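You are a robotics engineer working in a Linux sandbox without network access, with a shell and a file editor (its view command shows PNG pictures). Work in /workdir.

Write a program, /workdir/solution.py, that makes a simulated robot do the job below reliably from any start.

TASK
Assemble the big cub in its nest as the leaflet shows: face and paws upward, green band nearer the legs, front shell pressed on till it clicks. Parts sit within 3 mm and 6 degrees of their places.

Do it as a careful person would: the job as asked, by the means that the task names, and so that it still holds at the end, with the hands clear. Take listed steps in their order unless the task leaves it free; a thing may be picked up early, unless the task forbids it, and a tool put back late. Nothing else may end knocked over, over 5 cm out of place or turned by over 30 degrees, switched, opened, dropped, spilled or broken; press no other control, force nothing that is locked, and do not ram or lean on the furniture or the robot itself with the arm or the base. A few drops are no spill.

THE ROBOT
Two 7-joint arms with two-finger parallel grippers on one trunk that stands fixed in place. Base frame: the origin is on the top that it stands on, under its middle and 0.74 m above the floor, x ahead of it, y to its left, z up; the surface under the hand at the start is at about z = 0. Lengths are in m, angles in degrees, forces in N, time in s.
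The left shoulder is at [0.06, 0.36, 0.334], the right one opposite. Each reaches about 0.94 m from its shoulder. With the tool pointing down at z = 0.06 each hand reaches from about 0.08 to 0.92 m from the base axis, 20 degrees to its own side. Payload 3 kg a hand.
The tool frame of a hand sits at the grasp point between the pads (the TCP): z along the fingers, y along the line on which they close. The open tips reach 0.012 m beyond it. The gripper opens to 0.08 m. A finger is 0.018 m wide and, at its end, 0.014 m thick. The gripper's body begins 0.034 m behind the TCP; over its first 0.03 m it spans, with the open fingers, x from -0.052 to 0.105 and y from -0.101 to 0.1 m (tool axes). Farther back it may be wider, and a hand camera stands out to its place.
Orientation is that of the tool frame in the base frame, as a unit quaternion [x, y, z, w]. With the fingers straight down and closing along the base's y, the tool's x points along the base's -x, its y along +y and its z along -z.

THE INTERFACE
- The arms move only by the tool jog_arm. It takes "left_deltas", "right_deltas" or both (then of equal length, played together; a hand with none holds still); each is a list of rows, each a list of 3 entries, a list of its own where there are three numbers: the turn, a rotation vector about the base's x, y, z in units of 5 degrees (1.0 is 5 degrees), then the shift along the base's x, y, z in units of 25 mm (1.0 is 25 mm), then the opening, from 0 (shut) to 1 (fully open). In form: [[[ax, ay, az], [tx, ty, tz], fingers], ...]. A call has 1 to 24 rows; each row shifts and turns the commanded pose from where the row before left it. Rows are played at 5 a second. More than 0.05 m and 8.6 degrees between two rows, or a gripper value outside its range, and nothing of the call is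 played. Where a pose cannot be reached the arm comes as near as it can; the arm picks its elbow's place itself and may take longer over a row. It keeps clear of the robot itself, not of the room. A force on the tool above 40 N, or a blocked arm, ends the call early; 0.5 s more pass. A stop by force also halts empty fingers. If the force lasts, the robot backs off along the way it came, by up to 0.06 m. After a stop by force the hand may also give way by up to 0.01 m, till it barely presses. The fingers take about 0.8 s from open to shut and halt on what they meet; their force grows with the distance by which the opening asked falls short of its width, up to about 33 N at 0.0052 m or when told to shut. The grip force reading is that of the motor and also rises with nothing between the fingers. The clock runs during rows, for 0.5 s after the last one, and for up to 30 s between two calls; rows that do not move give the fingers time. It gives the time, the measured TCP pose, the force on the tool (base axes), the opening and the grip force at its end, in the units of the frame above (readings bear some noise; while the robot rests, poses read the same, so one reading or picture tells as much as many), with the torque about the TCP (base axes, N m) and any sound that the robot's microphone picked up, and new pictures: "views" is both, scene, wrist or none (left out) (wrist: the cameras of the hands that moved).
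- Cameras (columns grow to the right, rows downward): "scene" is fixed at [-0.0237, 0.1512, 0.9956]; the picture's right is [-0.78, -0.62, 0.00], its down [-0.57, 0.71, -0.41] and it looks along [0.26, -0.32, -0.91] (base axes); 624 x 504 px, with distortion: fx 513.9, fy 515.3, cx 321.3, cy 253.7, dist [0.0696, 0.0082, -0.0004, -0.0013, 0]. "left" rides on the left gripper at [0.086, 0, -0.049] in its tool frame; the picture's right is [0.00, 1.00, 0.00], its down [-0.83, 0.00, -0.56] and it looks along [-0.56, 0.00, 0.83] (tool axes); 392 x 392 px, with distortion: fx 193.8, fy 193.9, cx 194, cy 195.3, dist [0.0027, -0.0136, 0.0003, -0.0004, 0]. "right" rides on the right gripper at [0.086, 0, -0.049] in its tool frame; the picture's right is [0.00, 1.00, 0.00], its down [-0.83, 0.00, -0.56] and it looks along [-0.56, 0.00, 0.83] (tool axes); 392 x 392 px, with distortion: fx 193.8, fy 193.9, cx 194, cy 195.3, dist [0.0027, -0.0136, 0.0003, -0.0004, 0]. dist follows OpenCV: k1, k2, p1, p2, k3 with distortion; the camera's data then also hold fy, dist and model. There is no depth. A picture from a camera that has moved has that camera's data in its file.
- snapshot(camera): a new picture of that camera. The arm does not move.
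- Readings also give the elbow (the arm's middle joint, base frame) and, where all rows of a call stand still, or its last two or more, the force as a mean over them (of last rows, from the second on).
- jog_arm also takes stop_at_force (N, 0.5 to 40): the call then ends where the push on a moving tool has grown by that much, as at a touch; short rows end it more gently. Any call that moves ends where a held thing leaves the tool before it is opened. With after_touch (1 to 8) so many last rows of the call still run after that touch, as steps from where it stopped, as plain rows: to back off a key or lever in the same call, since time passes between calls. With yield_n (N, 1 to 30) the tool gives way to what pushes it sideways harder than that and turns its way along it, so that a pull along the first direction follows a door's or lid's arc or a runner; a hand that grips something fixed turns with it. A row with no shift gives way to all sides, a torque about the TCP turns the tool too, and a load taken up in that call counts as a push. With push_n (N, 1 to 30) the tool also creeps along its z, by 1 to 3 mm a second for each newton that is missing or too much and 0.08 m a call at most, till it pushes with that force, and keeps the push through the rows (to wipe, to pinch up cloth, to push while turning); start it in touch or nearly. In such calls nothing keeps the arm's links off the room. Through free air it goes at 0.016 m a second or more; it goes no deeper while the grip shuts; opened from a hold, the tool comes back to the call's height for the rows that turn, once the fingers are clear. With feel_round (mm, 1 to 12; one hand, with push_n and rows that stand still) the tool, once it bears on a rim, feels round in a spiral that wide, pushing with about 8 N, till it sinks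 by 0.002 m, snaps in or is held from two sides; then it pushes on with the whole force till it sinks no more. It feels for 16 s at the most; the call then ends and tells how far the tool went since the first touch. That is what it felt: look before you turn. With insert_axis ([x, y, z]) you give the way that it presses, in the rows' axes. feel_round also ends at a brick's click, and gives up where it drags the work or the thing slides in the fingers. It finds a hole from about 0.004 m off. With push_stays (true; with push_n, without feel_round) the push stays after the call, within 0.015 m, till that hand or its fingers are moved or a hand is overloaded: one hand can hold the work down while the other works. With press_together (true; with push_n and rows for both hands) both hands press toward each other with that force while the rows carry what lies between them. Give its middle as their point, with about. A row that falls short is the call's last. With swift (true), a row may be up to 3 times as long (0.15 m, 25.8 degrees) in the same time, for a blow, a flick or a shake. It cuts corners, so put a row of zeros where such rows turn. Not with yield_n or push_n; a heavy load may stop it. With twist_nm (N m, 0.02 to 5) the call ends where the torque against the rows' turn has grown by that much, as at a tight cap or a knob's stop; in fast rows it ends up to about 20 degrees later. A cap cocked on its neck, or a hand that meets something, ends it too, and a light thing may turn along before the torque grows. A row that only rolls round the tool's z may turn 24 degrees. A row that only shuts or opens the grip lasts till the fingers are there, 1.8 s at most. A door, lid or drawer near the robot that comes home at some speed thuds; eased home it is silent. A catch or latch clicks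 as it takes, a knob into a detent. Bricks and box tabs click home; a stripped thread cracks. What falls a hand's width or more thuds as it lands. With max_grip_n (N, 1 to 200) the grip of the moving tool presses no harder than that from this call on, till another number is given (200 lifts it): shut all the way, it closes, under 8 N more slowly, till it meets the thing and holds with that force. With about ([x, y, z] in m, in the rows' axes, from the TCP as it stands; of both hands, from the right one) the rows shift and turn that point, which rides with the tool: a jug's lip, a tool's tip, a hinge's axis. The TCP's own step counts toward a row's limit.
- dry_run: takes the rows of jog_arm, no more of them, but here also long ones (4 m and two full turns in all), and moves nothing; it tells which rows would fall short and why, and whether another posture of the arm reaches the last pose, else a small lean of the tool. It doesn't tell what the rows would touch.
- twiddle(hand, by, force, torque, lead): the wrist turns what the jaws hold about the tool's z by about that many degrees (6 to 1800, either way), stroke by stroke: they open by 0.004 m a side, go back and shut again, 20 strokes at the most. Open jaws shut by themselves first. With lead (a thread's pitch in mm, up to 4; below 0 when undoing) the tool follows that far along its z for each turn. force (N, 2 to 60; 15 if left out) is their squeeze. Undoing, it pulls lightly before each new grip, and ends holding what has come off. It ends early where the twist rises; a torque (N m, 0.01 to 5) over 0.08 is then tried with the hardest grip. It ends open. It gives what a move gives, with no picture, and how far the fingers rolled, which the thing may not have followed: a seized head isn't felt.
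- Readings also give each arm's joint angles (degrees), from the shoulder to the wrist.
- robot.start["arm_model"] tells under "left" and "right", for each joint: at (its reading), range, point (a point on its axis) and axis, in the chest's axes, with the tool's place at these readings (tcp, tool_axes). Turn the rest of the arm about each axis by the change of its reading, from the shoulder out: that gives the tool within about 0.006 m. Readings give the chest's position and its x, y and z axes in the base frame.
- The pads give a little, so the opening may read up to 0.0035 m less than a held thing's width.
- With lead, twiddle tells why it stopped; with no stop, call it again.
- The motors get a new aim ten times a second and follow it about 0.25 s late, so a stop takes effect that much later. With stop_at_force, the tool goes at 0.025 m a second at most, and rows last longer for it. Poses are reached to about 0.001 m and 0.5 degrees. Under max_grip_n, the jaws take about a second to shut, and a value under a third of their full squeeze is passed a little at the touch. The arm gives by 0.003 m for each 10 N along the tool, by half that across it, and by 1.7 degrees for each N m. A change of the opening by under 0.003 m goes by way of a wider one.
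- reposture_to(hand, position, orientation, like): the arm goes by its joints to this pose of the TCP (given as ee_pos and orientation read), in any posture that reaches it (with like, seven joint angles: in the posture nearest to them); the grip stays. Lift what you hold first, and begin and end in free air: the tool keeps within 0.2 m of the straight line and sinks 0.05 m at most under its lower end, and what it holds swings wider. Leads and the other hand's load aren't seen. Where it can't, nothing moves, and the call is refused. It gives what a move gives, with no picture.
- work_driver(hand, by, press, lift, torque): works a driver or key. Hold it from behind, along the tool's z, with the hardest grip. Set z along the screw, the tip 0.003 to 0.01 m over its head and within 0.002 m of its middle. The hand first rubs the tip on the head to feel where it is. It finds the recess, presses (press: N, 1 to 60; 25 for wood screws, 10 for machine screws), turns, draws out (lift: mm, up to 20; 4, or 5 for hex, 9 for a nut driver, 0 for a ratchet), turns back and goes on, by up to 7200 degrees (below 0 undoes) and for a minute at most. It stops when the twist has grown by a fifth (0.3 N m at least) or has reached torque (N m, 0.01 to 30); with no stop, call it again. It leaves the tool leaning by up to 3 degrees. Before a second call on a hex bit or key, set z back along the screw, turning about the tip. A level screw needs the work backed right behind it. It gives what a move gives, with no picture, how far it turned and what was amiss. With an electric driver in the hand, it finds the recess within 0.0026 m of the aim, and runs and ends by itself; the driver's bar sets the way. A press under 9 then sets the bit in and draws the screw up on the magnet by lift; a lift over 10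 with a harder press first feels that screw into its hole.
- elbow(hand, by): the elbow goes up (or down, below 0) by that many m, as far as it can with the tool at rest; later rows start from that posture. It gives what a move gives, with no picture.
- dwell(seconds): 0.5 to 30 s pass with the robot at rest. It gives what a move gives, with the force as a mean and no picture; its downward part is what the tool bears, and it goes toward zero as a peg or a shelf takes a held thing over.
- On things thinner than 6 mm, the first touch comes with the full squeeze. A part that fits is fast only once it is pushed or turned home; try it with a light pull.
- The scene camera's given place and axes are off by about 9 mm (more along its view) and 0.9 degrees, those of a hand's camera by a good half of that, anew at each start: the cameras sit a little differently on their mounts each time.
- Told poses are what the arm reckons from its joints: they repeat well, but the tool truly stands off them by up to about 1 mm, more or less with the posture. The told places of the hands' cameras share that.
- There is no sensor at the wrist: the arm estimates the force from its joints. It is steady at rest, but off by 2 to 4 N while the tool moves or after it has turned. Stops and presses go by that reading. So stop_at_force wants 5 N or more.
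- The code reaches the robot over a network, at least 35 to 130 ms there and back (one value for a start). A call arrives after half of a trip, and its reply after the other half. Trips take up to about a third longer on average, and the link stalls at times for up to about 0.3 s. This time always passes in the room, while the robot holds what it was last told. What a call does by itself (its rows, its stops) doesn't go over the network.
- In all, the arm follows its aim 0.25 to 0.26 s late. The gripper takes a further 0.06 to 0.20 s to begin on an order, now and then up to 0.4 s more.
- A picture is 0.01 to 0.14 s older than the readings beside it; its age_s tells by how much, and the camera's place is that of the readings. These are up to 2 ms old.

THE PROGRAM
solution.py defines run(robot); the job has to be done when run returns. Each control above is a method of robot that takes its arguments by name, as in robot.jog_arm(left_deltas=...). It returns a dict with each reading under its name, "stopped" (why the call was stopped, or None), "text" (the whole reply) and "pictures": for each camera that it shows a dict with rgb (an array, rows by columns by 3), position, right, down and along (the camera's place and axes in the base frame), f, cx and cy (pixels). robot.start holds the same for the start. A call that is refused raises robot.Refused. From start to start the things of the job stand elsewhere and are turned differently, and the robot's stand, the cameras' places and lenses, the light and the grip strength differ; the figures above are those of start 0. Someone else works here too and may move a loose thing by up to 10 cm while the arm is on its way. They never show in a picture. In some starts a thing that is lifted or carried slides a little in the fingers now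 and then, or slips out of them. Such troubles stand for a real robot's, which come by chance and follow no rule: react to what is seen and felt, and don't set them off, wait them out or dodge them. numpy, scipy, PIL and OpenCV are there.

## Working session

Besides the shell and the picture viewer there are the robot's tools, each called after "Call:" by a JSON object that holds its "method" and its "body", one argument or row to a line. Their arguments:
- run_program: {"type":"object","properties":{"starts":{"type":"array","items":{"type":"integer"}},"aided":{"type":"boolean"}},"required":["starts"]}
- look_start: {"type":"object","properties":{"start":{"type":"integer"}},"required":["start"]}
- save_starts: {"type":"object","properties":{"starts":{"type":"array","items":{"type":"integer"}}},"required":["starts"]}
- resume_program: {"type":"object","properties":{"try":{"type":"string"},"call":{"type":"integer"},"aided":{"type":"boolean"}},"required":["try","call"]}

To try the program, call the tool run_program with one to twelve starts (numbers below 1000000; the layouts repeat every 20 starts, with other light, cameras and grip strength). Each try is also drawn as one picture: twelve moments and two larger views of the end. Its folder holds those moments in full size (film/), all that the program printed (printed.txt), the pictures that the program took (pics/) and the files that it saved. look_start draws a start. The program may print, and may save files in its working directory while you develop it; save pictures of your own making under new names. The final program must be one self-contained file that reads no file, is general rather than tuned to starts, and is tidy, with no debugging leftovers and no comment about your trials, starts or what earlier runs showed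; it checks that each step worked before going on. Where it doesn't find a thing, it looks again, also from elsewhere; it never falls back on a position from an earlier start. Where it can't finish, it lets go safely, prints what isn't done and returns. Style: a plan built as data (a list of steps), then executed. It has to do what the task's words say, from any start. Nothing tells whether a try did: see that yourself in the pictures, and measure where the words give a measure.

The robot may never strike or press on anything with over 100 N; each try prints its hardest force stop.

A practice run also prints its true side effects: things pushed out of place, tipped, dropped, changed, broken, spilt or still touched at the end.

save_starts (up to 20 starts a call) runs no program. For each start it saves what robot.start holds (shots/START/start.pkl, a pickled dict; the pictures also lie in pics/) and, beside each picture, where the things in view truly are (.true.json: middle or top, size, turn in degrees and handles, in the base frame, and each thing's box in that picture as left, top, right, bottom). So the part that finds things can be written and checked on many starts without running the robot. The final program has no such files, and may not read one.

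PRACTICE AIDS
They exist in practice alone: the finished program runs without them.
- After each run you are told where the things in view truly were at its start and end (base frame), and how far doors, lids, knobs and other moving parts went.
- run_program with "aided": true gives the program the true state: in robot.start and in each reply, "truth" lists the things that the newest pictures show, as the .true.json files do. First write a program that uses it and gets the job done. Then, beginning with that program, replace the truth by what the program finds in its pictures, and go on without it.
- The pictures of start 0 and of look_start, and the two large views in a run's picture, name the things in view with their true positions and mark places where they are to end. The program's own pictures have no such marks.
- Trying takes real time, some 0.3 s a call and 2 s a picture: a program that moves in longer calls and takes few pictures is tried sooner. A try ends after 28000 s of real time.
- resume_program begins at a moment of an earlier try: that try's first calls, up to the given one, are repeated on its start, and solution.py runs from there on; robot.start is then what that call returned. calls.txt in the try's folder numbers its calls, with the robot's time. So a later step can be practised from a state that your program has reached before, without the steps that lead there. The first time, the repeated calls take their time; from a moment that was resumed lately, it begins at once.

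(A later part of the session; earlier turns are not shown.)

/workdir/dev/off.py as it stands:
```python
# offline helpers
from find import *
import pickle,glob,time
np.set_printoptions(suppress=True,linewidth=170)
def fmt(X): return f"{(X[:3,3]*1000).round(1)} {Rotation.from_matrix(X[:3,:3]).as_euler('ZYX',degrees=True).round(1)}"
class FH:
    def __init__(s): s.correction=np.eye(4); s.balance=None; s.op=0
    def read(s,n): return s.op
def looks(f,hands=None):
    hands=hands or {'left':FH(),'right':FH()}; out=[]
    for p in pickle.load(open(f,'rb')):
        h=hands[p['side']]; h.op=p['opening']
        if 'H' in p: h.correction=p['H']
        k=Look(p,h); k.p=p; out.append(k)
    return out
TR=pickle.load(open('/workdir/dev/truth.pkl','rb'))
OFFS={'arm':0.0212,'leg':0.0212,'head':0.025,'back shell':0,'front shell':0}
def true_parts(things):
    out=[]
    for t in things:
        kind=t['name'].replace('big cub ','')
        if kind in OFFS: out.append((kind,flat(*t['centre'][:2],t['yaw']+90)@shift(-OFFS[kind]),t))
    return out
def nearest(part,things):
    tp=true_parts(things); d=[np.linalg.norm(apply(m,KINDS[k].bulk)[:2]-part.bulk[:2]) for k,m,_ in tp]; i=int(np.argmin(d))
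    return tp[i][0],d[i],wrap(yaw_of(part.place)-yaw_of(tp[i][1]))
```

Call:
{"method": "run_program", "body": {
  "starts": [0,2,4,5,7,8],
  "aided": true
}}

```text
start 0: the program ran to its end; ended at 440 s after 269 calls; force stops 0; side effects: none; picture: runs/022_start0/film.png
truly, at the start (base frame, m): back shell middle [0.269, 0.138, 0.014], turned -148.0 degrees; big cub arm middle [0.404, 0.064, 0.009], turned -106.0 degrees; big cub arm middle [0.122, -0.251, 0.009], turned 173.0 degrees; big cub leg middle [0.342, -0.203, 0.014], turned 7.0 degrees; big cub leg middle [0.364, -0.286, 0.014], turned 27.0 degrees; big cub head middle [0.211, -0.186, 0.018], turned 117.0 degrees; front shell middle [0.391, 0.147, 0.009], turned -118.0 degrees; big cub leaflet middle [0.554, -0.072, 0.133], turned -88.0 degrees; top plate middle [0.345, -0.495, 0.007], turned -87.0 degrees; trial mould leaflet middle [0.539, -0.72, 0.133], turned -90.0 degrees; cavity insert middle [0.255, -0.487, 0.011], turned -96.0 degrees; cavity insert middle [0.255, -0.555, 0.011], turned -82.0 degrees
truly, at the end (base frame, m): back shell middle [0.29, -0.02, 0.024], turned -91.0 degrees; big cub arm middle [0.306, 0.014, 0.027], turned -20.0 degrees; big cub arm middle [0.203, -0.235, 0.008], turned 142.0 degrees; big cub leg middle [0.256, 0.001, 0.032], turned 59.0 degrees; big cub leg middle [0.255, -0.04, 0.032], turned 119.0 degrees; big cub head middle [0.211, -0.186, 0.018], turned 117.0 degrees; front shell middle [0.391, 0.147, 0.009], turned -118.0 degrees
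set aside arm 0 | the left arm left its route: stopped (left hand): the held thing left the tool; the commanded pose is now the  | the arm is not as it was last seen | set aside arm 105 | set aside arm 172 | the left arm left its route: stopped (left hand): the held thing left the tool; the commanded pose is now the  | the left arm left its route: None | the arm is not as it was last seen | the fingers met something on their way to the arm | not done: fit right arm, fit head, true up, fit front shell, press home, true up, stand clear | yaws -1 -1 -1 -0 cpu 113

start 2: the program ran to its end; ended at 538 s after 323 calls; force stops 0; side effects: none; picture: runs/022_start2/film.png
truly, at the start (base frame, m): back shell middle [0.155, 0.099, 0.014], turned -65.0 degrees; big cub arm middle [0.223, -0.103, 0.009], turned 90.0 degrees; big cub arm middle [0.142, -0.016, 0.009], turned 113.0 degrees; big cub leg middle [0.36, -0.156, 0.014], turned 169.0 degrees; big cub leg middle [0.253, -0.251, 0.014], turned -128.0 degrees; front shell middle [0.379, 0.121, 0.009], turned 2.0 degrees; big cub leaflet middle [0.548, -0.095, 0.133], turned -83.0 degrees; top plate middle [0.345, -0.495, 0.007], turned -87.0 degrees
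truly, at the end (base frame, m): back shell middle [0.291, -0.02, 0.024], turned -93.0 degrees; big cub arm middle [0.307, -0.053, 0.027], turned -159.0 degrees; big cub arm middle [0.307, 0.014, 0.027], turned -18.0 degrees; big cub leg middle [0.256, 0.0, 0.032], turned 63.0 degrees; big cub leg middle [0.256, -0.04, 0.032], turned 122.0 degrees; big cub head middle [0.336, -0.02, 0.036], turned -89.0 degrees; front shell middle [0.291, -0.02, 0.039], turned -94.0 degrees
set aside leg 8 | set aside arm 2 | the cub is assembled | yaws 0 3 2 2 1 1 -4 cpu 131

start 4: the program ran to its end; ended at 533 s after 340 calls; force stops 0; side effects: none; picture: runs/022_start4/film.png
truly, at the start (base frame, m): back shell middle [0.153, 0.162, 0.014], turned -81.0 degrees; big cub arm middle [0.152, -0.167, 0.009], turned 26.0 degrees; big cub arm middle [0.318, -0.062, 0.009], turned 67.0 degrees; big cub leg middle [0.308, -0.125, 0.014], turned 65.0 degrees; big cub leg middle [0.238, -0.125, 0.014], turned -89.0 degrees; big cub head middle [0.111, 0.012, 0.018], turned 156.0 degrees; front shell middle [0.319, 0.201, 0.009], turned -114.0 degrees; big cub leaflet middle [0.487, 0.09, 0.133], turned -91.0 degrees
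truly, at the end (base frame, m): back shell middle [0.24, 0.03, 0.024], turned -90.0 degrees; big cub arm middle [0.256, 0.063, 0.027], turned -19.0 degrees; big cub arm middle [0.256, -0.004, 0.027], turned -160.0 degrees; big cub leg middle [0.206, 0.009, 0.032], turned 120.0 degrees; big cub leg middle [0.206, 0.05, 0.032], turned 59.0 degrees; big cub head middle [0.285, 0.029, 0.036], turned -91.0 degrees; front shell middle [0.24, 0.03, 0.039], turned -90.0 degrees
the back shell is not as it was last seen | the back shell is not in the fingers | set aside arm 2 | set aside head 0 | the cub is assembled | yaws -1 -1 0 1 -1 -1 -0 cpu 138

start 5: the program ran to its end; ended at 397 s after 246 calls; force stops 0; side effects: none; picture: runs/022_start5/film.png
truly, at the start (base frame, m): back shell middle [0.125, 0.179, 0.014], turned -89.0 degrees; big cub arm middle [0.087, -0.032, 0.009], turned 15.0 degrees; big cub leg middle [0.335, -0.112, 0.014], turned -135.0 degrees; big cub leg middle [0.376, -0.179, 0.014], turned -129.0 degrees; big cub head middle [0.201, 0.375, 0.018], turned 63.0 degrees; front shell middle [0.331, 0.187, 0.009], turned -96.0 degrees; big cub leaflet middle [0.507, 0.123, 0.133], turned -96.0 degrees; trial mould leaflet middle [0.489, -0.67, 0.133], turned -90.0 degrees
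truly, at the end (base frame, m): back shell middle [0.24, 0.031, 0.024], turned -91.0 degrees; big cub arm middle [0.087, -0.032, 0.009], turned 15.0 degrees; big cub arm middle [0.224, -0.243, 0.009], turned 38.0 degrees; big cub leg middle [0.191, 0.063, 0.032], turned 55.0 degrees; big cub leg middle [0.288, -0.149, 0.014], turned 90.0 degrees; big cub head middle [0.201, 0.375, 0.018], turned 63.0 degrees; front shell middle [0.331, 0.187, 0.009], turned -96.0 degrees
the back shell is not as it was last seen | the fingers met something on their way to the leg | the left leg is off its seat | the left leg did not stay on its seat | the leg did not get to its seat | the leg did not get to its seat | the leg did not get to its seat | set aside leg 10 | the leg did not get to its seat | set aside leg 2 | not done: fit left leg, fit right leg, fit left arm, fit right arm, fit head, true up, fit front shell, press  | yaws -0 cpu 91

start 7: the program ran to its end; ended at 385 s after 216 calls; force stops 0; side effects: none; picture: runs/022_start7/film.png
truly, at the start (base frame, m): back shell middle [0.259, 0.25, 0.014], turned 68.0 degrees; big cub arm middle [0.205, 0.009, 0.009], turned 56.0 degrees; big cub leg middle [0.232, -0.097, 0.014], turned -79.0 degrees; big cub leg middle [0.39, -0.187, 0.014], turned 130.0 degrees; big cub head middle [0.241, 0.348, 0.018], turned 150.0 degrees; front shell middle [0.4, 0.273, 0.009], turned -98.0 degrees; big cub leaflet middle [0.55, -0.031, 0.133], turned -95.0 degrees; top plate middle [0.345, -0.395, 0.007], turned -87.0 degrees
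truly, at the end (base frame, m): back shell middle [0.291, 0.08, 0.024], turned -90.0 degrees; big cub arm middle [0.205, 0.009, 0.009], turned 56.0 degrees; big cub arm middle [0.228, -0.18, 0.009], turned 107.0 degrees; big cub leg middle [0.145, -0.079, 0.008], turned -110.0 degrees; big cub leg middle [0.257, 0.101, 0.032], turned 60.0 degrees; big cub head middle [0.241, 0.348, 0.018], turned 150.0 degrees; front shell middle [0.4, 0.273, 0.009], turned -98.0 degrees
the leg is not in the fingers | the fingers met something on their way to the leg | the leg is not in the fingers | set aside leg 104 | the robot refused reposture_to: it found no way there; nothing moved | set aside leg 104 | set aside leg 102 | the left arm left its route: stopped (left hand): the held thing left the tool; the commanded pose is now the  | found no clear route for the arm | not done: fit right leg, fit left arm, fit right arm, fit head, true up, fit front shell, press home, true up, | yaws -0 -0 cpu 94

start 8: the program ran to its end; ended at 702 s after 419 calls; force stops 0; side effects: none; picture: runs/022_start8/film.png
truly, at the start (base frame, m): back shell middle [0.259, 0.142, 0.014], turned -59.0 degrees; big cub arm middle [0.096, -0.234, 0.009], turned 162.0 degrees; big cub arm middle [0.291, -0.291, 0.009], turned -109.0 degrees; big cub leg middle [0.216, -0.154, 0.014], turned -113.0 degrees; big cub leg middle [0.403, -0.269, 0.014], turned 136.0 degrees; big cub head middle [0.175, 0.012, 0.018], turned 156.0 degrees; front shell middle [0.357, 0.162, 0.009], turned -110.0 degrees; big cub leaflet middle [0.532, 0.054, 0.133], turned -97.0 degrees; top plate middle [0.345, -0.495, 0.007], turned -87.0 degrees; cavity insert middle [0.255, -0.487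, 0.011], turned -96.0 degrees; cavity insert middle [0.255, -0.555, 0.011], turned -82.0 degrees
truly, at the end (base frame, m): back shell middle [0.29, -0.021, 0.024], turned -89.0 degrees; big cub arm middle [0.307, -0.054, 0.027], turned -160.0 degrees; big cub arm middle [0.305, 0.013, 0.027], turned -17.0 degrees; big cub leg middle [0.255, -0.002, 0.032], turned 64.0 degrees; big cub leg middle [0.256, -0.042, 0.032], turned 123.0 degrees; big cub head middle [0.335, -0.019, 0.036], turned -88.0 degrees; front shell middle [0.29, -0.021, 0.039], turned -89.0 degrees
the arm is not as it was last seen | set aside arm 176 | found no clear route for the arm | set aside arm 176 | set aside arm 178 | the back shell is turned by 5.6 degrees | the back shell is turned by 5.6 degrees | the left leg is turned by -5.7 degrees | the right leg is turned by -5.3 degrees | the left arm is turned by -4.1 degrees | the head is turned by -4.4 degrees | the cub is assembled | yaws 5 -0 0 4 2 4 2 cpu 196
```

```bash
cd /workdir/dev; ls ../runs | tail -7; grep -n "=== choose right arm" ../runs/022_start0/out.txt | head -1; awk '/=== choose right arm/{f=1} f' ../runs/022_start0/out.txt | sed 's/  */ /g' | grep -v " jog [lr] \(gaze\|hover\|release\)" | cut -c1-175 | head -120
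```

```text
021_start9
022_start0
022_start2
022_start4
022_start5
022_start7
022_start8
294: 259.8 c178 === choose right arm [ 124.5 -230.3   -0. ] [-97.   0.   0.] ('left', 'arm', 2, 0, 0, -30) 139 0.0249 ASIDE
 259.8 c178 === choose right arm [ 124.5 -230.3 -0. ] [-97. 0. 0.] ('left', 'arm', 2, 0, 0, -30) 139 0.0249 ASIDE
 266.1 c179 rep r go [ 437.1 -161.8 317.2] [33.2 0.4 -2. ] F [ 0.7 0.3 -1.4] op 0.0613 [ 28 -20 1 142 -2 58 -4] 
 267.9 c180 rep r go [ 300.3 -360.3 500.1] [ 0.1 -0.3 0.3] F [1.1 0.1 0.7] op 0.0613 [ 1 -57 0 140 0 97 0] 
 271.7 c182 rep l hover [458.7 162.5 401.7] [-33. -8.7 4.7] F [ 4.8 10.3 0.7] op 0.0243 [ 22 -26 5 137 -2 60 -5] 
 273.4 c183 rep l hover [ 394.3 -103.1 232.3] [-67.9 -17.4 4.8] F [ 2.8 5.3 -0.3] op 0.0243 [ 39 6 15 134 -5 22 -9] 
 275.0 c184 rep l hover [ 124.7 -229.6 52. ] [-96.8 -29.8 -0.3] F [ 2.4 4.8 -1.5] op 0.0243 [ 67 36 13 132 -10 -15 -11] 
 276.1 c186 look 43 fetch/hover left
 276.1 c186 notice 43 [] missing []
 282.6 c187 jog l grip [ 124.9 -229.4 37.2] [-97. -30.1 0.1] F [ 1.6 5.3 -1.1] op 0.0246 
 284.3 c188 jog l grip [ 124.5 -229. 17.4] [-96.9 -30. 0. ] F [-0.7 0.2 0.7] op 0.0246 
 284.3 c189 look 44 fetch/grip left
 284.3 c189 fit grip arm [ 125.8 -229.3 -0. ] [-101.3 0.5 -0.2] moved [-1.1 1.2 -0. ] [-4.3 0.4 -0.2] m 0.51 seen 100
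 285.4 c190 jog l grip [ 126.1 -229.3 17.8] [-96.9 -30. 0. ] F [-1.8 -0.4 0. ] op 0.0246 
 287.2 c191 jog l grip [ 126. -229.3 17.8] [-96.9 -30. 0. ] F [-1.9 -0.6 0.2] op 0.0103 
 288.9 c192 jog l fetch [ 126.7 -229. 52.4] [-96.9 -30. 0.1] F [ 0.2 -1. -2.3] op 0.0103 
 288.9 c192 ## set aside arm 0
 291.8 c193 rep l set_aside [ 290.1 -118. 111.9] [-95. -11.2 8.8] F [-0.8 -3. 0.4] op 0.0 [ 65 17 -1 140 -9 9 -22] stopped (left hand): the held thing left the tool; the comma
 291.8 c193 ## the left arm left its route: stopped (left hand): the held thing left the tool; the commanded pose is now the measured one
 293.4 c194 jog l recover [ 290.1 -118. 111.9] [-95. -11.2 8.8] F [-0.9 -3. 0.4] op 0.0 
 297.8 c198 look 45 recover/release left
 297.8 c198 TILTED big cub arm [0.348, -0.151, 0.008] -72.0 111
 297.8 c198 notice 45 [('arm', '[ 364.1 -135.3 6.8] [-158.9 -0.9 -84.8]', 1.9)] missing []
 297.8 c198 === choose right arm [ 364.1 -135.3 6.8] [-158.9 -0.9 -84.8] ('left', 'arm', 30, 90, 0, 50) 102 0.0674 ASIDE
 303.9 c200 rep l hover [ 333.3 -163. 99.8] [-85.5 8.3 1.7] F [ 0.9 -2.2 0.2] op 0.067 [ 64 30 -1 113 -6 45 -18] 
 305.5 c201 rep l hover [ 353.6 -174. 65. ] [-77.6 29.1 -1.4] F [ 1.7 -2.4 1.9] op 0.067 [ 63 48 -1 84 -5 76 -12] 
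 307.0 c202 rep l hover [ 349.6 -155.4 52.3] [-68.7 50. -0.1] F [ 1.9 -1.9 1.2] op 0.067 [ 64 66 -2 56 -4 108 -6] 
 308.2 c204 look 46 fetch/hover left
 308.2 c204 TILTED big cub arm [0.348, -0.151, 0.008] -72.0 111
 308.2 c204 notice 46 [('head', '[ 235.8 -173.5 0.2] [-153.5 0.6 0. ]', 0.9), ('arm', '[ 365.6 -135. 9.5] [-160.2 -4.5 -103.2]', 1.0)] missing []
 308.2 c204 ## the arm is not as it was last seen
 315.7 c205 jog l recover [ 349.2 -155.1 86.2] [-68.8 50. -0.1] F [ 1. -0.5 -0.4] op 0.0799 
 315.7 c205 === choose right arm [ 365.6 -135. 9.5] [-160.2 -4.5 -103.2] ('left', 'arm', 30, 90, 0, 50) 146 0.0674 ASIDE
 318.8 c207 rep l hover [ 350.4 -154.5 53.8] [-70.1 50. -0.1] F [ 2. -0.7 1.8] op 0.068 [ 64 66 -2 57 -5 107 -7] 
 319.9 c209 look 47 fetch/hover left
 319.9 c209 TILTED big cub arm [0.348, -0.151, 0.008] -72.0 111
 319.9 c209 notice 47 [('head', '[ 236. -173.3 0.4] [-153.5 1. -0. ]', 0.8), ('arm', '[ 365.9 -135. 9.1] [-160.6 -7. -105. ]', 0.9)] missing []
 327.2 c210 jog l grip [ 350.3 -153.7 38.7] [-73.7 51.7 -4.1] F [ 2.5 -0.5 1.8] op 0.068 
 329.0 c211 jog l grip [ 350.7 -154.1 18.6] [-73.7 51.7 -4.1] F [-0.2 0.6 -0.4] op 0.068 
 329.0 c212 look 48 fetch/grip left
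 329.0 c212 TILTED big cub arm [0.348, -0.151, 0.008] -72.0 111
 329.0 c212 fit grip arm [ 366.2 -135.1 8.5] [-160.9 -7.3 -104.9] moved [-0.4 0.4 0.4] [-0.2 0.4 0.1] m 0.77 seen 257
 331.1 c213 jog l grip [ 350.7 -154.2 18.6] [-73.7 51.7 -4.1] F [-0.2 0.5 -0.4] op 0.0524 
 332.8 c214 jog l fetch [ 351. -154. 53.1] [-73.7 51.7 -4.1] F [ 0.1 0.5 -2.1] op 0.0524 
 332.8 c214 ## set aside arm 105
 334.0 c215 rep l set_aside [ 350.2 -153.4 92.5] [-73.7 51.7 -4.1] F [-0.1 -1. -1.2] op 0.0524 [ 63 64 -1 55 -5 113 -9] 
 339.6 c216 rep l set_aside [ 331.2 -187.5 71. ] [ 90.2 -29.8 0.1] F [-2. -0.7 -2. ] op 0.0524 [ 58 48 11 85 -20 78 -193] 
 340.4 c217 rep l set_aside [ 331. -188. 50.9] [ 90.1 -30. 0.1] F [-3.4 -0.2 -1.2] op 0.0524 [ 58 50 11 84 -20 76 -192] 
 342.7 c218 jog l set_aside [ 331.4 -187.8 25.3] [ 90.2 -29.9 0. ] F [0.8 0.1 1.7] op 0.0524 
 343.9 c219 jog l lower [ 331.4 -187.7 22.2] [ 90.2 -29.9 0. ] F [ 0.9 -0.3 2. ] op 0.0524 
 345.0 c220 jog l lower [ 331.5 -187.7 19.3] [ 90.2 -29.9 0. ] F [ 1.2 -0.1 1.3] op 0.0524 
 346.3 c221 jog l lower [ 331.5 -187.7 17.7] [ 90.1 -30. 0.1] F [ 1.1 -0.5 1.6] op 0.0524 
 347.4 c222 jog l lower [ 331.7 -187.9 16.1] [ 90.1 -30. 0.1] F [1. 0.1 1.1] op 0.0524 
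 351.5 c226 look 49 set_aside/release left
 351.5 c226 TILTED big cub arm [0.33, -0.176, 0.007] 93.0 172
 351.5 c226 notice 49 [] missing ['arm']
 358.7 c228 rep l go [ 332.1 -186.4 100.6] [-136.1 1.5 -23.1] F [ 0. -2.8 -1.8] op 0.0003 [ 56 41 7 91 0 71 -73] 
 362.2 c229 rep l go [ 349.4 -188.1 160.2] [-0. 25. -0.1] F [4.4 7.2 0.9] op 0.0003 [55 32 2 99 22 65 45] 
 362.9 c231 look 50 search/gaze left
 362.9 c231 TILTED big cub arm [0.33, -0.176, 0.007] 93.0 172
 362.9 c231 notice 50 [('arm', '[ 309. -176.7 18.1] [ 3. -0.4 177.4]', 1.5)] missing []
 362.9 c231 === choose right arm [ 309. -176.7 18.1] [ 3. -0.4 177.4] ('left', 'arm', 30, 0, 180, -20) 809 0.0309 ASIDE
 372.6 c233 rep l hover [ 340.9 -175.4 52.5] [-177. -19.9 -0.1] F [-2.4 -4.1 -1.1] op 0.0313 [ 55 39 4 105 20 48 -134] 
 373.9 c235 look 51 fetch/hover left
 373.9 c235 TILTED big cub arm [0.33, -0.176, 0.007] 93.0 172
 373.9 c235 notice 51 [('arm', '[ 309.4 -176.8 13.8] [ 3.1 -8.2 -179.9]', 0.7)] missing []
 376.3 c236 jog l grip [ 341. -175.9 38.3] [-176. -12.5 -2.7] F [-1.9 -4.6 -0.3] op 0.0305 
 378.0 c237 jog l grip [ 341.2 -175.5 17.8] [-176.1 -12.6 -2.7] F [ 0.2 -0.6 -0.4] op 0.0305 
 378.0 c238 look 52 fetch/grip left
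 378.0 c238 TILTED big cub arm [0.33, -0.176, 0.007] 93.0 172
 378.0 c238 fit grip arm [ 309.7 -176.4 13.8] [ 2.5 -7.9 -179.6] moved [ 0.4 -0.4 0.1] [ 0.6 -0.4 0.2] m 0.88 seen 113
 379.1 c239 jog l grip [ 341.2 -175.5 17.9] [-176.1 -12.6 -2.7] F [-0.2 -0.3 -0.6] op 0.0305 
 380.9 c240 jog l grip [ 341.2 -175.7 18. ] [-176.1 -12.6 -2.7] F [-0.1 -0.5 -1.2] op 0.0154 
 382.6 c241 jog l fetch [ 341.3 -176.2 53.2] [-176.1 -12.6 -2.7] F [ 0.4 -0.5 -1.7] op 0.0154 
 382.6 c241 ## set aside arm 172
 385.9 c242 rep l set_aside [ 301.1 -199. 67.5] [-87.8 -21.6 -29.5] F [ 3.3 5.4 -0.4] op 0.0154 [ 56 36 4 112 53 43 -77] 
 388.4 c243 rep l set_aside [ 300.5 -227.4 93.7] [-15.3 19.1 -54.6] F [ 7.1 13.9 0. ] op 0.0 [ 60 34 0 115 98 46 -29] stopped (left hand): the held thing left the tool; the co
 388.4 c243 ## the left arm left its route: stopped (left hand): the held thing left the tool; the commanded pose is now the measured one
 389.9 c244 jog l recover [ 300.5 -227.3 93.6] [-15.2 19. -54.6] F [ 7. 13.6 0.2] op 0.0 
 394.0 c248 look 53 recover/release left
 394.0 c248 TILTED big cub arm [0.203, -0.235, 0.008] 142.0 111
 394.0 c248 notice 53 [('head', '[ 234. -175.1 0. ] [-153.4 -0.2 0.3]', 0.8), ('arm', '[ 197.5 -256.6 6.7] [ 53.9 0.4 -74.4]', 2.4)] missing []
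 394.0 c248 === choose right arm [ 197.5 -256.6 6.7] [ 53.9 0.4 -74.4] ('left', 'arm', 30, 40, 0, 30) 439 0.0428 ASIDE
 402.6 c250 rep l hover [ 293.9 -173.4 69.8] [-84.9 -23.4 -18.6] F [ 2. 4.5 -0.1] op 0.0429 [ 58 30 7 122 61 26 -81] 
 404.6 c251 rep l hover [ 285.4 -181.2 65.9] [-175.9 -2.8 17.7] F [ 1.6 -0.5 -0.7] op 0.0429 [ 60 30 9 127 29 8 -136] 
 406.6 c252 rep l hover [ 208.5 -224.6 92.4] [93.8 30. -0.4] F [ 4.6 1.9 -0.4] op 0.0429 [ 62 30 10 132 -15 -11 -181] 
 407.5 c253 rep l hover [ 208.2 -224.9 52.2] [94. 29.9 -0.2] F [3.4 2.5 1.6] op 0.0429 [ 65 36 7 130 -15 -15 -181] 
 407.5 c253 ## the left arm left its route: None
 409.0 c254 jog l recover [ 208.4 -224.4 87.2] [94.1 29.9 -0.2] F [ 3.2 3. -1. ] op 0.0429 
 409.0 c254 === choose right arm [ 197.5 -256.6 6.7] [ 53.9 0.4 -74.4] ('left', 'arm', 30, 40, 0, 20) 445 0.0428 ASIDE
 411.6 c256 rep l hover [ 208.8 -225.4 52.2] [94. 20.1 -0.1] F [ 2.5 1.2 -0.5] op 0.0429 [ 66 34 8 126 -5 0 -189] 
 412.7 c258 look 54 fetch/hover left
 412.7 c258 TILTED big cub arm [0.203, -0.235, 0.008] 142.0 111
 412.7 c258 notice 54 [('head', '[ 233.7 -175.4 -0.1] [-153.4 -0.2 -0. ]', 0.9), ('arm', '[ 183.4 -246.7 11.1] [ 52.4 0.7 105.3]', 0.8)] missing []
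 412.7 c258 ## the arm is not as it was last seen
 417.5 c259 jog l recover [ 208.4 -225.1 86.8] [94. 20.2 0.1] F [ 2.2 2.6 -1.3] op 0.0589 
 417.5 c259 === choose right arm [ 183.4 -246.7 11.1] [ 52.4 0.7 105.3] ('left', 'arm', 30, 40, 0, 0) 668 0.0428 ASIDE
 421.2 c261 rep l hover [ 207.9 -228.4 49.3] [92.3 -0. 0.2] F [4. 3.1 0.4] op 0.0429 [ 72 36 3 114 -3 31 -190] 
 422.3 c263 look 55 fetch/hover left
 422.3 c263 TILTED big cub arm [0.203, -0.235, 0.008] 142.0 111
 422.3 c263 notice 55 [('arm', '[ 184.7 -249.4 17. ] [ 54.1 4.5 119. ]', 0.8)] missing []
 429.4 c264 jog l grip [ 209.8 -230.2 36.1] [92.5 -5.9 13.1] F [ 2.2 3.2 -0.4] op 0.0429 
 431.2 c265 jog l grip [ 209.8 -230.3 20.8] [92.6 -5.9 13. ] F [-0.8 0.5 1.8] op 0.0429 stopped in row 6 (left hand): the force on the tool changed by as much as was asked; th
 431.2 c265 ## the fingers met something on their way to the arm
 432.7 c266 jog l recover [ 209.6 -230.9 55.5] [92.5 -5.8 13. ] F [ 0.4 0.3 -1.3] op 0.0429 
 435.1 c267 rep l go [411.6 -62.3 277.2] [-179.7 -7. -2.4] F [-2.5 -3.9 -1.1] op 0.0429 [ 43 7 7 117 3 63 -132] 
 437.4 c268 rep l go [431. 183.6 435.5] [-89.9 1.6 -2.9] F [ 0.7 -1.7 -0.2] op 0.0429 [ 21 -25 4 128 1 80 -66] 
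 439.7 c269 rep l go [299.8 360.3 499.7] [-0.1 -0.1 0. ] F [6.3 7.8 1.2] op 0.0429 [ 0 -57 0 140 0 97 0] 
 439.7 c269 ## not done: fit right arm, fit head, true up, fit front shell, press home, true up, stand clear
 439.7 c269 final back shell [-0.3 0.1 0. ] [-1.1 0. 0. ]
 439.7 c269 final left leg [-0.1 -0.5 -0.2] [-1.4 -0.1 -0.1]
 439.7 c269 final right leg [ 0.2 -0.5 -0.2] [-1.4 0.3 -0.4]
 439.7 c269 final left arm [-0.3 0.2 -0.1] [-0. 0. -0.1]
```

```bash
cd /workdir/dev; awk '/=== choose left leg/{f=1} f' ../runs/022_start5/out.txt | sed 's/  */ /g' | grep -v " jog [lr] \(gaze\|hover\|release\)\| rep . go\|grasp \[" | cut -c1-150 | head -75
```

```text
 156.2 c104 === choose left leg [319.4 -96. -0. ] [-45.8 0. 0. ] ('left', 'leg', 30, 0, 0, 0) 8 0.0337 
 165.0 c108 rep l hover [448.3 136.5 370.9] [-22.6 0.2 -0.4] F [ 1.7 1.7 -0.6] op 0.034 [ 30 -19 0 133 0 66 7] 
 167.0 c109 rep l hover [ 340.4 -117.4 129.4] [-45.6 -0.1 0.2] F [ 3. -2.2 -0.2] op 0.034 [ 60 19 0 127 0 34 14] 
 168.0 c110 rep l hover [ 340.5 -117.4 49.4] [-45.6 -0. 0. ] F [ 4.2 -2.2 -1.1] op 0.034 [ 60 30 0 125 0 25 14] 
 169.2 c112 look 22 fetch/hover left
 169.2 c112 notice 22 [('leg', '[ 358.9 -164.6 0.1] [-38.9 0.2 0.1]', 1.0), ('leg', '[320. -96.4 -0.1] [-44.9 0.2 -0. ]', 0.6)] missing []
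 171.6 c113 jog l grip [ 341.4 -118. 33.9] [-45.2 -0. 0. ] F [ 2.5 -2.2 -2.3] op 0.034 
 173.5 c114 jog l grip [ 341.2 -117.5 17.8] [-44.8 0.3 0. ] F [0.6 1.5 2.2] op 0.034 stopped in row 6 (left hand): the force on the tool changed by as
 173.5 c114 ## the fingers met something on their way to the leg
 175.0 c115 jog l recover [ 340.9 -116.8 52.7] [-44.8 0.3 -0.1] F [-0.1 2.3 -0.8] op 0.034 
 175.0 c115 === choose left leg [320. -96.4 -0.1] [-44.9 0.2 -0. ] ('right', 'leg', 30, 0, 0, 0) 14 0.0337 
 186.4 c120 rep r hover [ 436.4 -221.4 283.5] [-22.3 -0.1 0. ] F [0.6 0. 0. ] op 0.0337 [ 20 -22 1 149 0 53 42] 
 188.2 c121 rep r hover [ 341.1 -117.7 49.4] [-45. -0.2 -0.2] F [ 0.8 -0.5 0.5] op 0.0337 [ 42 12 -1 160 0 8 86] 
 189.4 c123 look 23 fetch/hover right
 189.4 c123 notice 23 [('leg', '[ 357.3 -163.2 0.2] [-39.1 0.4 0. ]', 1.0), ('leg', '[318.5 -95.3 0. ] [-44.9 0.4 0.1]', 0.7)] missing []
 192.2 c124 jog r grip [ 339.8 -116.8 34.4] [-45. 0.3 0.4] F [-2.3 -0.8 2. ] op 0.0337 
 193.8 c125 jog r grip [ 339.8 -116.9 14.1] [-45. 0.3 0.4] F [ 1.5 0.2 -0.3] op 0.0337 
 193.8 c126 look 24 fetch/grip right
 193.8 c126 fit grip leg [318.4 -94.9 -0. ] [-44.8 0.5 0.1] moved [-0.4 0.2 -0.1] [0.1 0.1 0. ] m 0.90 seen 289
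 196.2 c127 jog r grip [ 339.8 -116.9 14.2] [-45. 0.3 0.4] F [ 1.9 0.3 -0.5] op 0.0188 
 197.9 c128 jog r fetch [ 339.7 -116.8 49. ] [-45. 0.3 0.4] F [ 0. 0.5 -0.5] op 0.0188 
 197.9 c129 look 25 fit/fetch right
 197.9 c129 truth [([0.335, -0.111, 0.049], -135.0, 2)]
 197.9 c129 fit gauge leg [318.1 -94.9 35. ] [-45.2 0.8 -1. ] moved [ 1.1 0.1 -0.1] [-0.3 0.2 -1. ] m 0.82 seen 154
 199.9 c130 rep r deliver [313.2 -67.7 71.3] [3.7 0.1 0.1] F [ 1. 0.9 -1.4] op 0.0188 [ 41 9 7 158 -4 13 48] 
 203.3 c131 rep r deliver [198.8 55.6 59. ] [150.1 -0.5 1.1] F [ 1.6 -2.2 -5.7] op 0.0188 [ 47 18 21 147 -19 18 -65] 
 204.3 c132 jog r deliver [198.9 55.6 59. ] [150.1 -0.6 1. ] F [ 1.6 -2.1 -5.7] op 0.0188 
 204.3 c133 look 26 fit/deliver right
 204.3 c133 truth [([0.205, 0.051, 0.059], 55.0, 2)]
 204.3 c133 fit gauge leg [223.5 41.5 44.5] [149.8 -0.7 -0.2] moved [ 0.2 0.1 -0.1] [-0.1 -0.6 0.1] m 0.28 seen 109
 204.3 c133 fit gauge leg [222.4 40.8 43.9] [148.6 -1.9 2. ] moved [ 0.8 1.2 -0.6] [-1.4 -1.8 2.3] m 0.38 seen 107
 204.3 c133 fit gauge leg [224.9 39.3 48. ] [148.5 3.1 1.9] moved [-6.1 1.3 3.5] [-1.4 3.2 2.2] m 0.38 seen 96
 204.3 c133 fit gauge leg [228.7 38.8 51.5] [149.6 3. -2.8] moved [-5.6 -0.2 3. ] [-0.3 3.1 -2.6] m 0.15 seen 104
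 204.3 c133 fit gauge leg [225.9 39.4 54. ] [149.5 11.7 2.4] moved [-2.2 0.7 2.7] [-0.4 -0.2 2.8] m 0.45 seen 94
 204.3 c133 fit gauge leg [226.5 39.5 45.7] [149.8 -1.4 1.5] moved [0.6 0.3 1.2] [-0.2 -1.3 1.7] m 0.29 seen 89
 204.3 c133 fit gauge leg [221.8 43.4 40. ] [150.4 -0.6 -3.4] moved [ 2.6 -0.7 -0.6] [ 0.4 -0.5 -3.2] m 0.18 seen 92
 204.3 c133 fit gauge leg [219.2 42.8 38.9] [148.6 -9. 1.7] moved [ 1.9 1.1 -0. ] [-1.4 3.1 1.7] m 0.41 seen 113
 204.3 c133 fit sight_seat back shell [239.7 31. 9.3] [0.3 0.1 0.1] moved [ 0.4 -0.1 0.1] [-0.1 0.1 0.1] m 0.95 seen 442
 208.9 c134 jog r deliver [197.8 55.4 44.8] [151.4 -12. -1.3] F [1.5 2.8 1.5] op 0.0186 
 208.9 c135 look 27 fit/deliver right
 208.9 c135 truth [([0.203, 0.052, 0.045], 57.0, 5)]
 208.9 c135 fit gauge leg [224. 40.8 33.1] [150.4 1.1 0.2] moved [-0.2 -0. -0.3] [ 0. 0.8 -0. ] m 0.26 seen 74
 208.9 c135 fit gauge leg [224. 40.3 32.6] [149.4 1. -0.7] moved [-0.5 0.4 -0.8] [-0.9 0.6 -0.9] m 0.47 seen 77
 208.9 c135 fit gauge leg [221.2 42.4 33.7] [150.3 3.4 0. ] moved [-1. -0. 0.2] [-0. 3.1 -0.2] m 0.36 seen 77
 208.9 c135 fit gauge leg [224.1 40.8 37.9] [150.4 -1. 0.3] moved [-0.3 -0.1 0.5] [ 0.1 -1.3 0.1] m 0.18 seen 69
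 208.9 c135 fit gauge leg [223.6 41.4 39.7] [151. 11.4 0.4] moved [ 1.7 -0.3 0.2] [ 0.6 -1. 0.1] m 0.37 seen 89
 208.9 c135 fit gauge leg [231.2 36.1 36.4] [148.9 4.4 -1.5] moved [-4.9 0.6 3. ] [-1.5 4.1 -1.7] m 0.57 seen 78
 208.9 c135 fit gauge leg [223.3 41.2 30.8] [150.2 -1.5 -0.3] moved [0.6 0. 1.4] [-0.1 -1.8 -0.5] m 0.39 seen 76
 208.9 c135 fit gauge leg [220.4 42.2 27.5] [150. -13.6 2.9] moved [ 1. 0.5 -0. ] [-0.3 -1.9 2.6] m 0.23 seen 102
 208.9 c135 fit sight_seat back shell [239.6 31. 9.3] [-0.2 -0. 0. ] moved [ 0.2 -0. 0. ] [-0.5 -0. 0. ] m 0.91 seen 521
 212.9 c136 jog r deliver [191.6 59.3 37.4] [151.9 -16.7 0. ] F [ 0.7 -2. 0.8] op 0.0186 
 212.9 c137 look 28 fit/deliver right
 212.9 c137 TILTED back shell [0.237, 0.033, 0.029] -92.0 20
 212.9 c137 truth [([0.196, 0.056, 0.04], 59.0, 10)]
 212.9 c137 fit gauge leg [224.6 40.5 26. ] [149.7 -0.6 -0. ] moved [ 0. 0. -0.1] [-0. -0.2 -0. ] m 0.15 seen 64
 212.9 c137 fit gauge leg [224.6 41.4 25.2] [150.8 -1.7 -1.3] moved [ 0.5 -0.8 -0.9] [ 1. -1.3 -1.3] m 0.19 seen 62
 212.9 c137 fit gauge leg [221. 42.2 26.2] [149.7 0.3 2. ] moved [0. 0.3 0.1] [-0.1 0.7 2. ] m 0.18 seen 68
 212.9 c137 fit gauge leg [226.2 39.5 30.6] [149.6 0.2 -0.4] moved [-1.8 0. 0.5] [-0.2 0.6 -0.4] m 0.12 seen 78
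 212.9 c137 fit gauge leg [224.9 40.5 32.5] [149.6 9.5 -2.3] moved [ 1.1 -0.2 0.2] [-0.2 -2.1 -2.2] m 0.39 seen 66
 212.9 c137 fit gauge leg [226.7 38.3 25.7] [148.8 -1.4 1.8] moved [ 1.1 0.8 -0.3] [-0.9 -1. 1.8] m 0.41 seen 66
 212.9 c137 fit gauge leg [224.5 40.5 22.8] [149.7 -1.4 -0. ] moved [0. 0. 0.7] [-0.1 -1. -0. ] m 0.16 seen 36
 212.9 c137 fit gauge leg [222.7 41.6 16.8] [149.9 -15.5 0.3] moved [-1.2 -0. -3.1] [ 0.1 -3.1 0.3] m 0.25 seen 38
 212.9 c137 fit sight_seat back shell [239.8 30.9 9.3] [-0.3 -0. -0. ] moved [ 0.1 0. -0. ] [-0.2 -0. -0. ] m 0.08 seen 639
 218.9 c138 jog r deliver [188.1 61. 36.5] [153.7 -15.3 -1.5] F [-1.7 -0.2 0.2] op 0.0186 
 220.0 c139 jog r lower [188.1 60.6 32.7] [153.7 -15.3 -1.5] F [-1.6 0.2 0.4] op 0.0186 
 221.2 c140 jog r lower [188.1 60.6 32.6] [153.7 -15. -1.5] F [-2.8 -1.1 9. ] op 0.0186 
 221.2 c141 look 29 fit/deliver right
 221.2 c141 truth [([0.192, 0.057, 0.035], 60.0, 12)]
 221.2 c141 fit gauge leg [224.1 41.1 22.6] [151.3 -0. 1.9] moved [ 0.1 -0.4 0.5] [ 1.1 -0.2 1.7] m 0.29 seen 41
 221.2 c141 fit gauge leg [224.4 40.8 22.8] [151.4 0.2 3.1] moved [-0.3 -0.3 0.7] [1.1 0. 2.9] m 0.34 seen 40
 221.2 c141 fit gauge leg [219.2 43.1 20.7] [150. -1.6 1.5] moved [ 1.4 0.2 -1.4] [-0.2 -1.8 1.3] m 0.27 seen 38
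 221.2 c141 fit gauge leg [223.2 42.3 25.7] [151.3 -0.1 -2.5] moved [ 1.5 -1. -0.4] [ 1.1 -0.3 -2.7] m 0.18 seen 71
 221.2 c141 fit gauge leg [223.8 41.5 29.5] [150.4 13.6 -2.7] moved [ 1.6 -0.6 1.3] [ 0.1 1.4 -3. ] m 0.52 seen 51
 221.2 c141 fit gauge leg [230.8 36.6 23.2] [149.3 3. -2. ] moved [-4. 0.2 1.1] [-1. 2.8 -2.2] m 0.28 seen 72
 221.2 c141 fit gauge leg [224. 42.1 17.6] [151.9 -3.3 -2.2] moved [ 0.7 -1.3 -0.5] [ 1.7 -3.5 -2.4] m 0.58 seen 33
```

```bash
cd /workdir/dev; python3 view.py 022_start0 45w 46r 47r 48r 54r 55r
```

```text
(no output)
```

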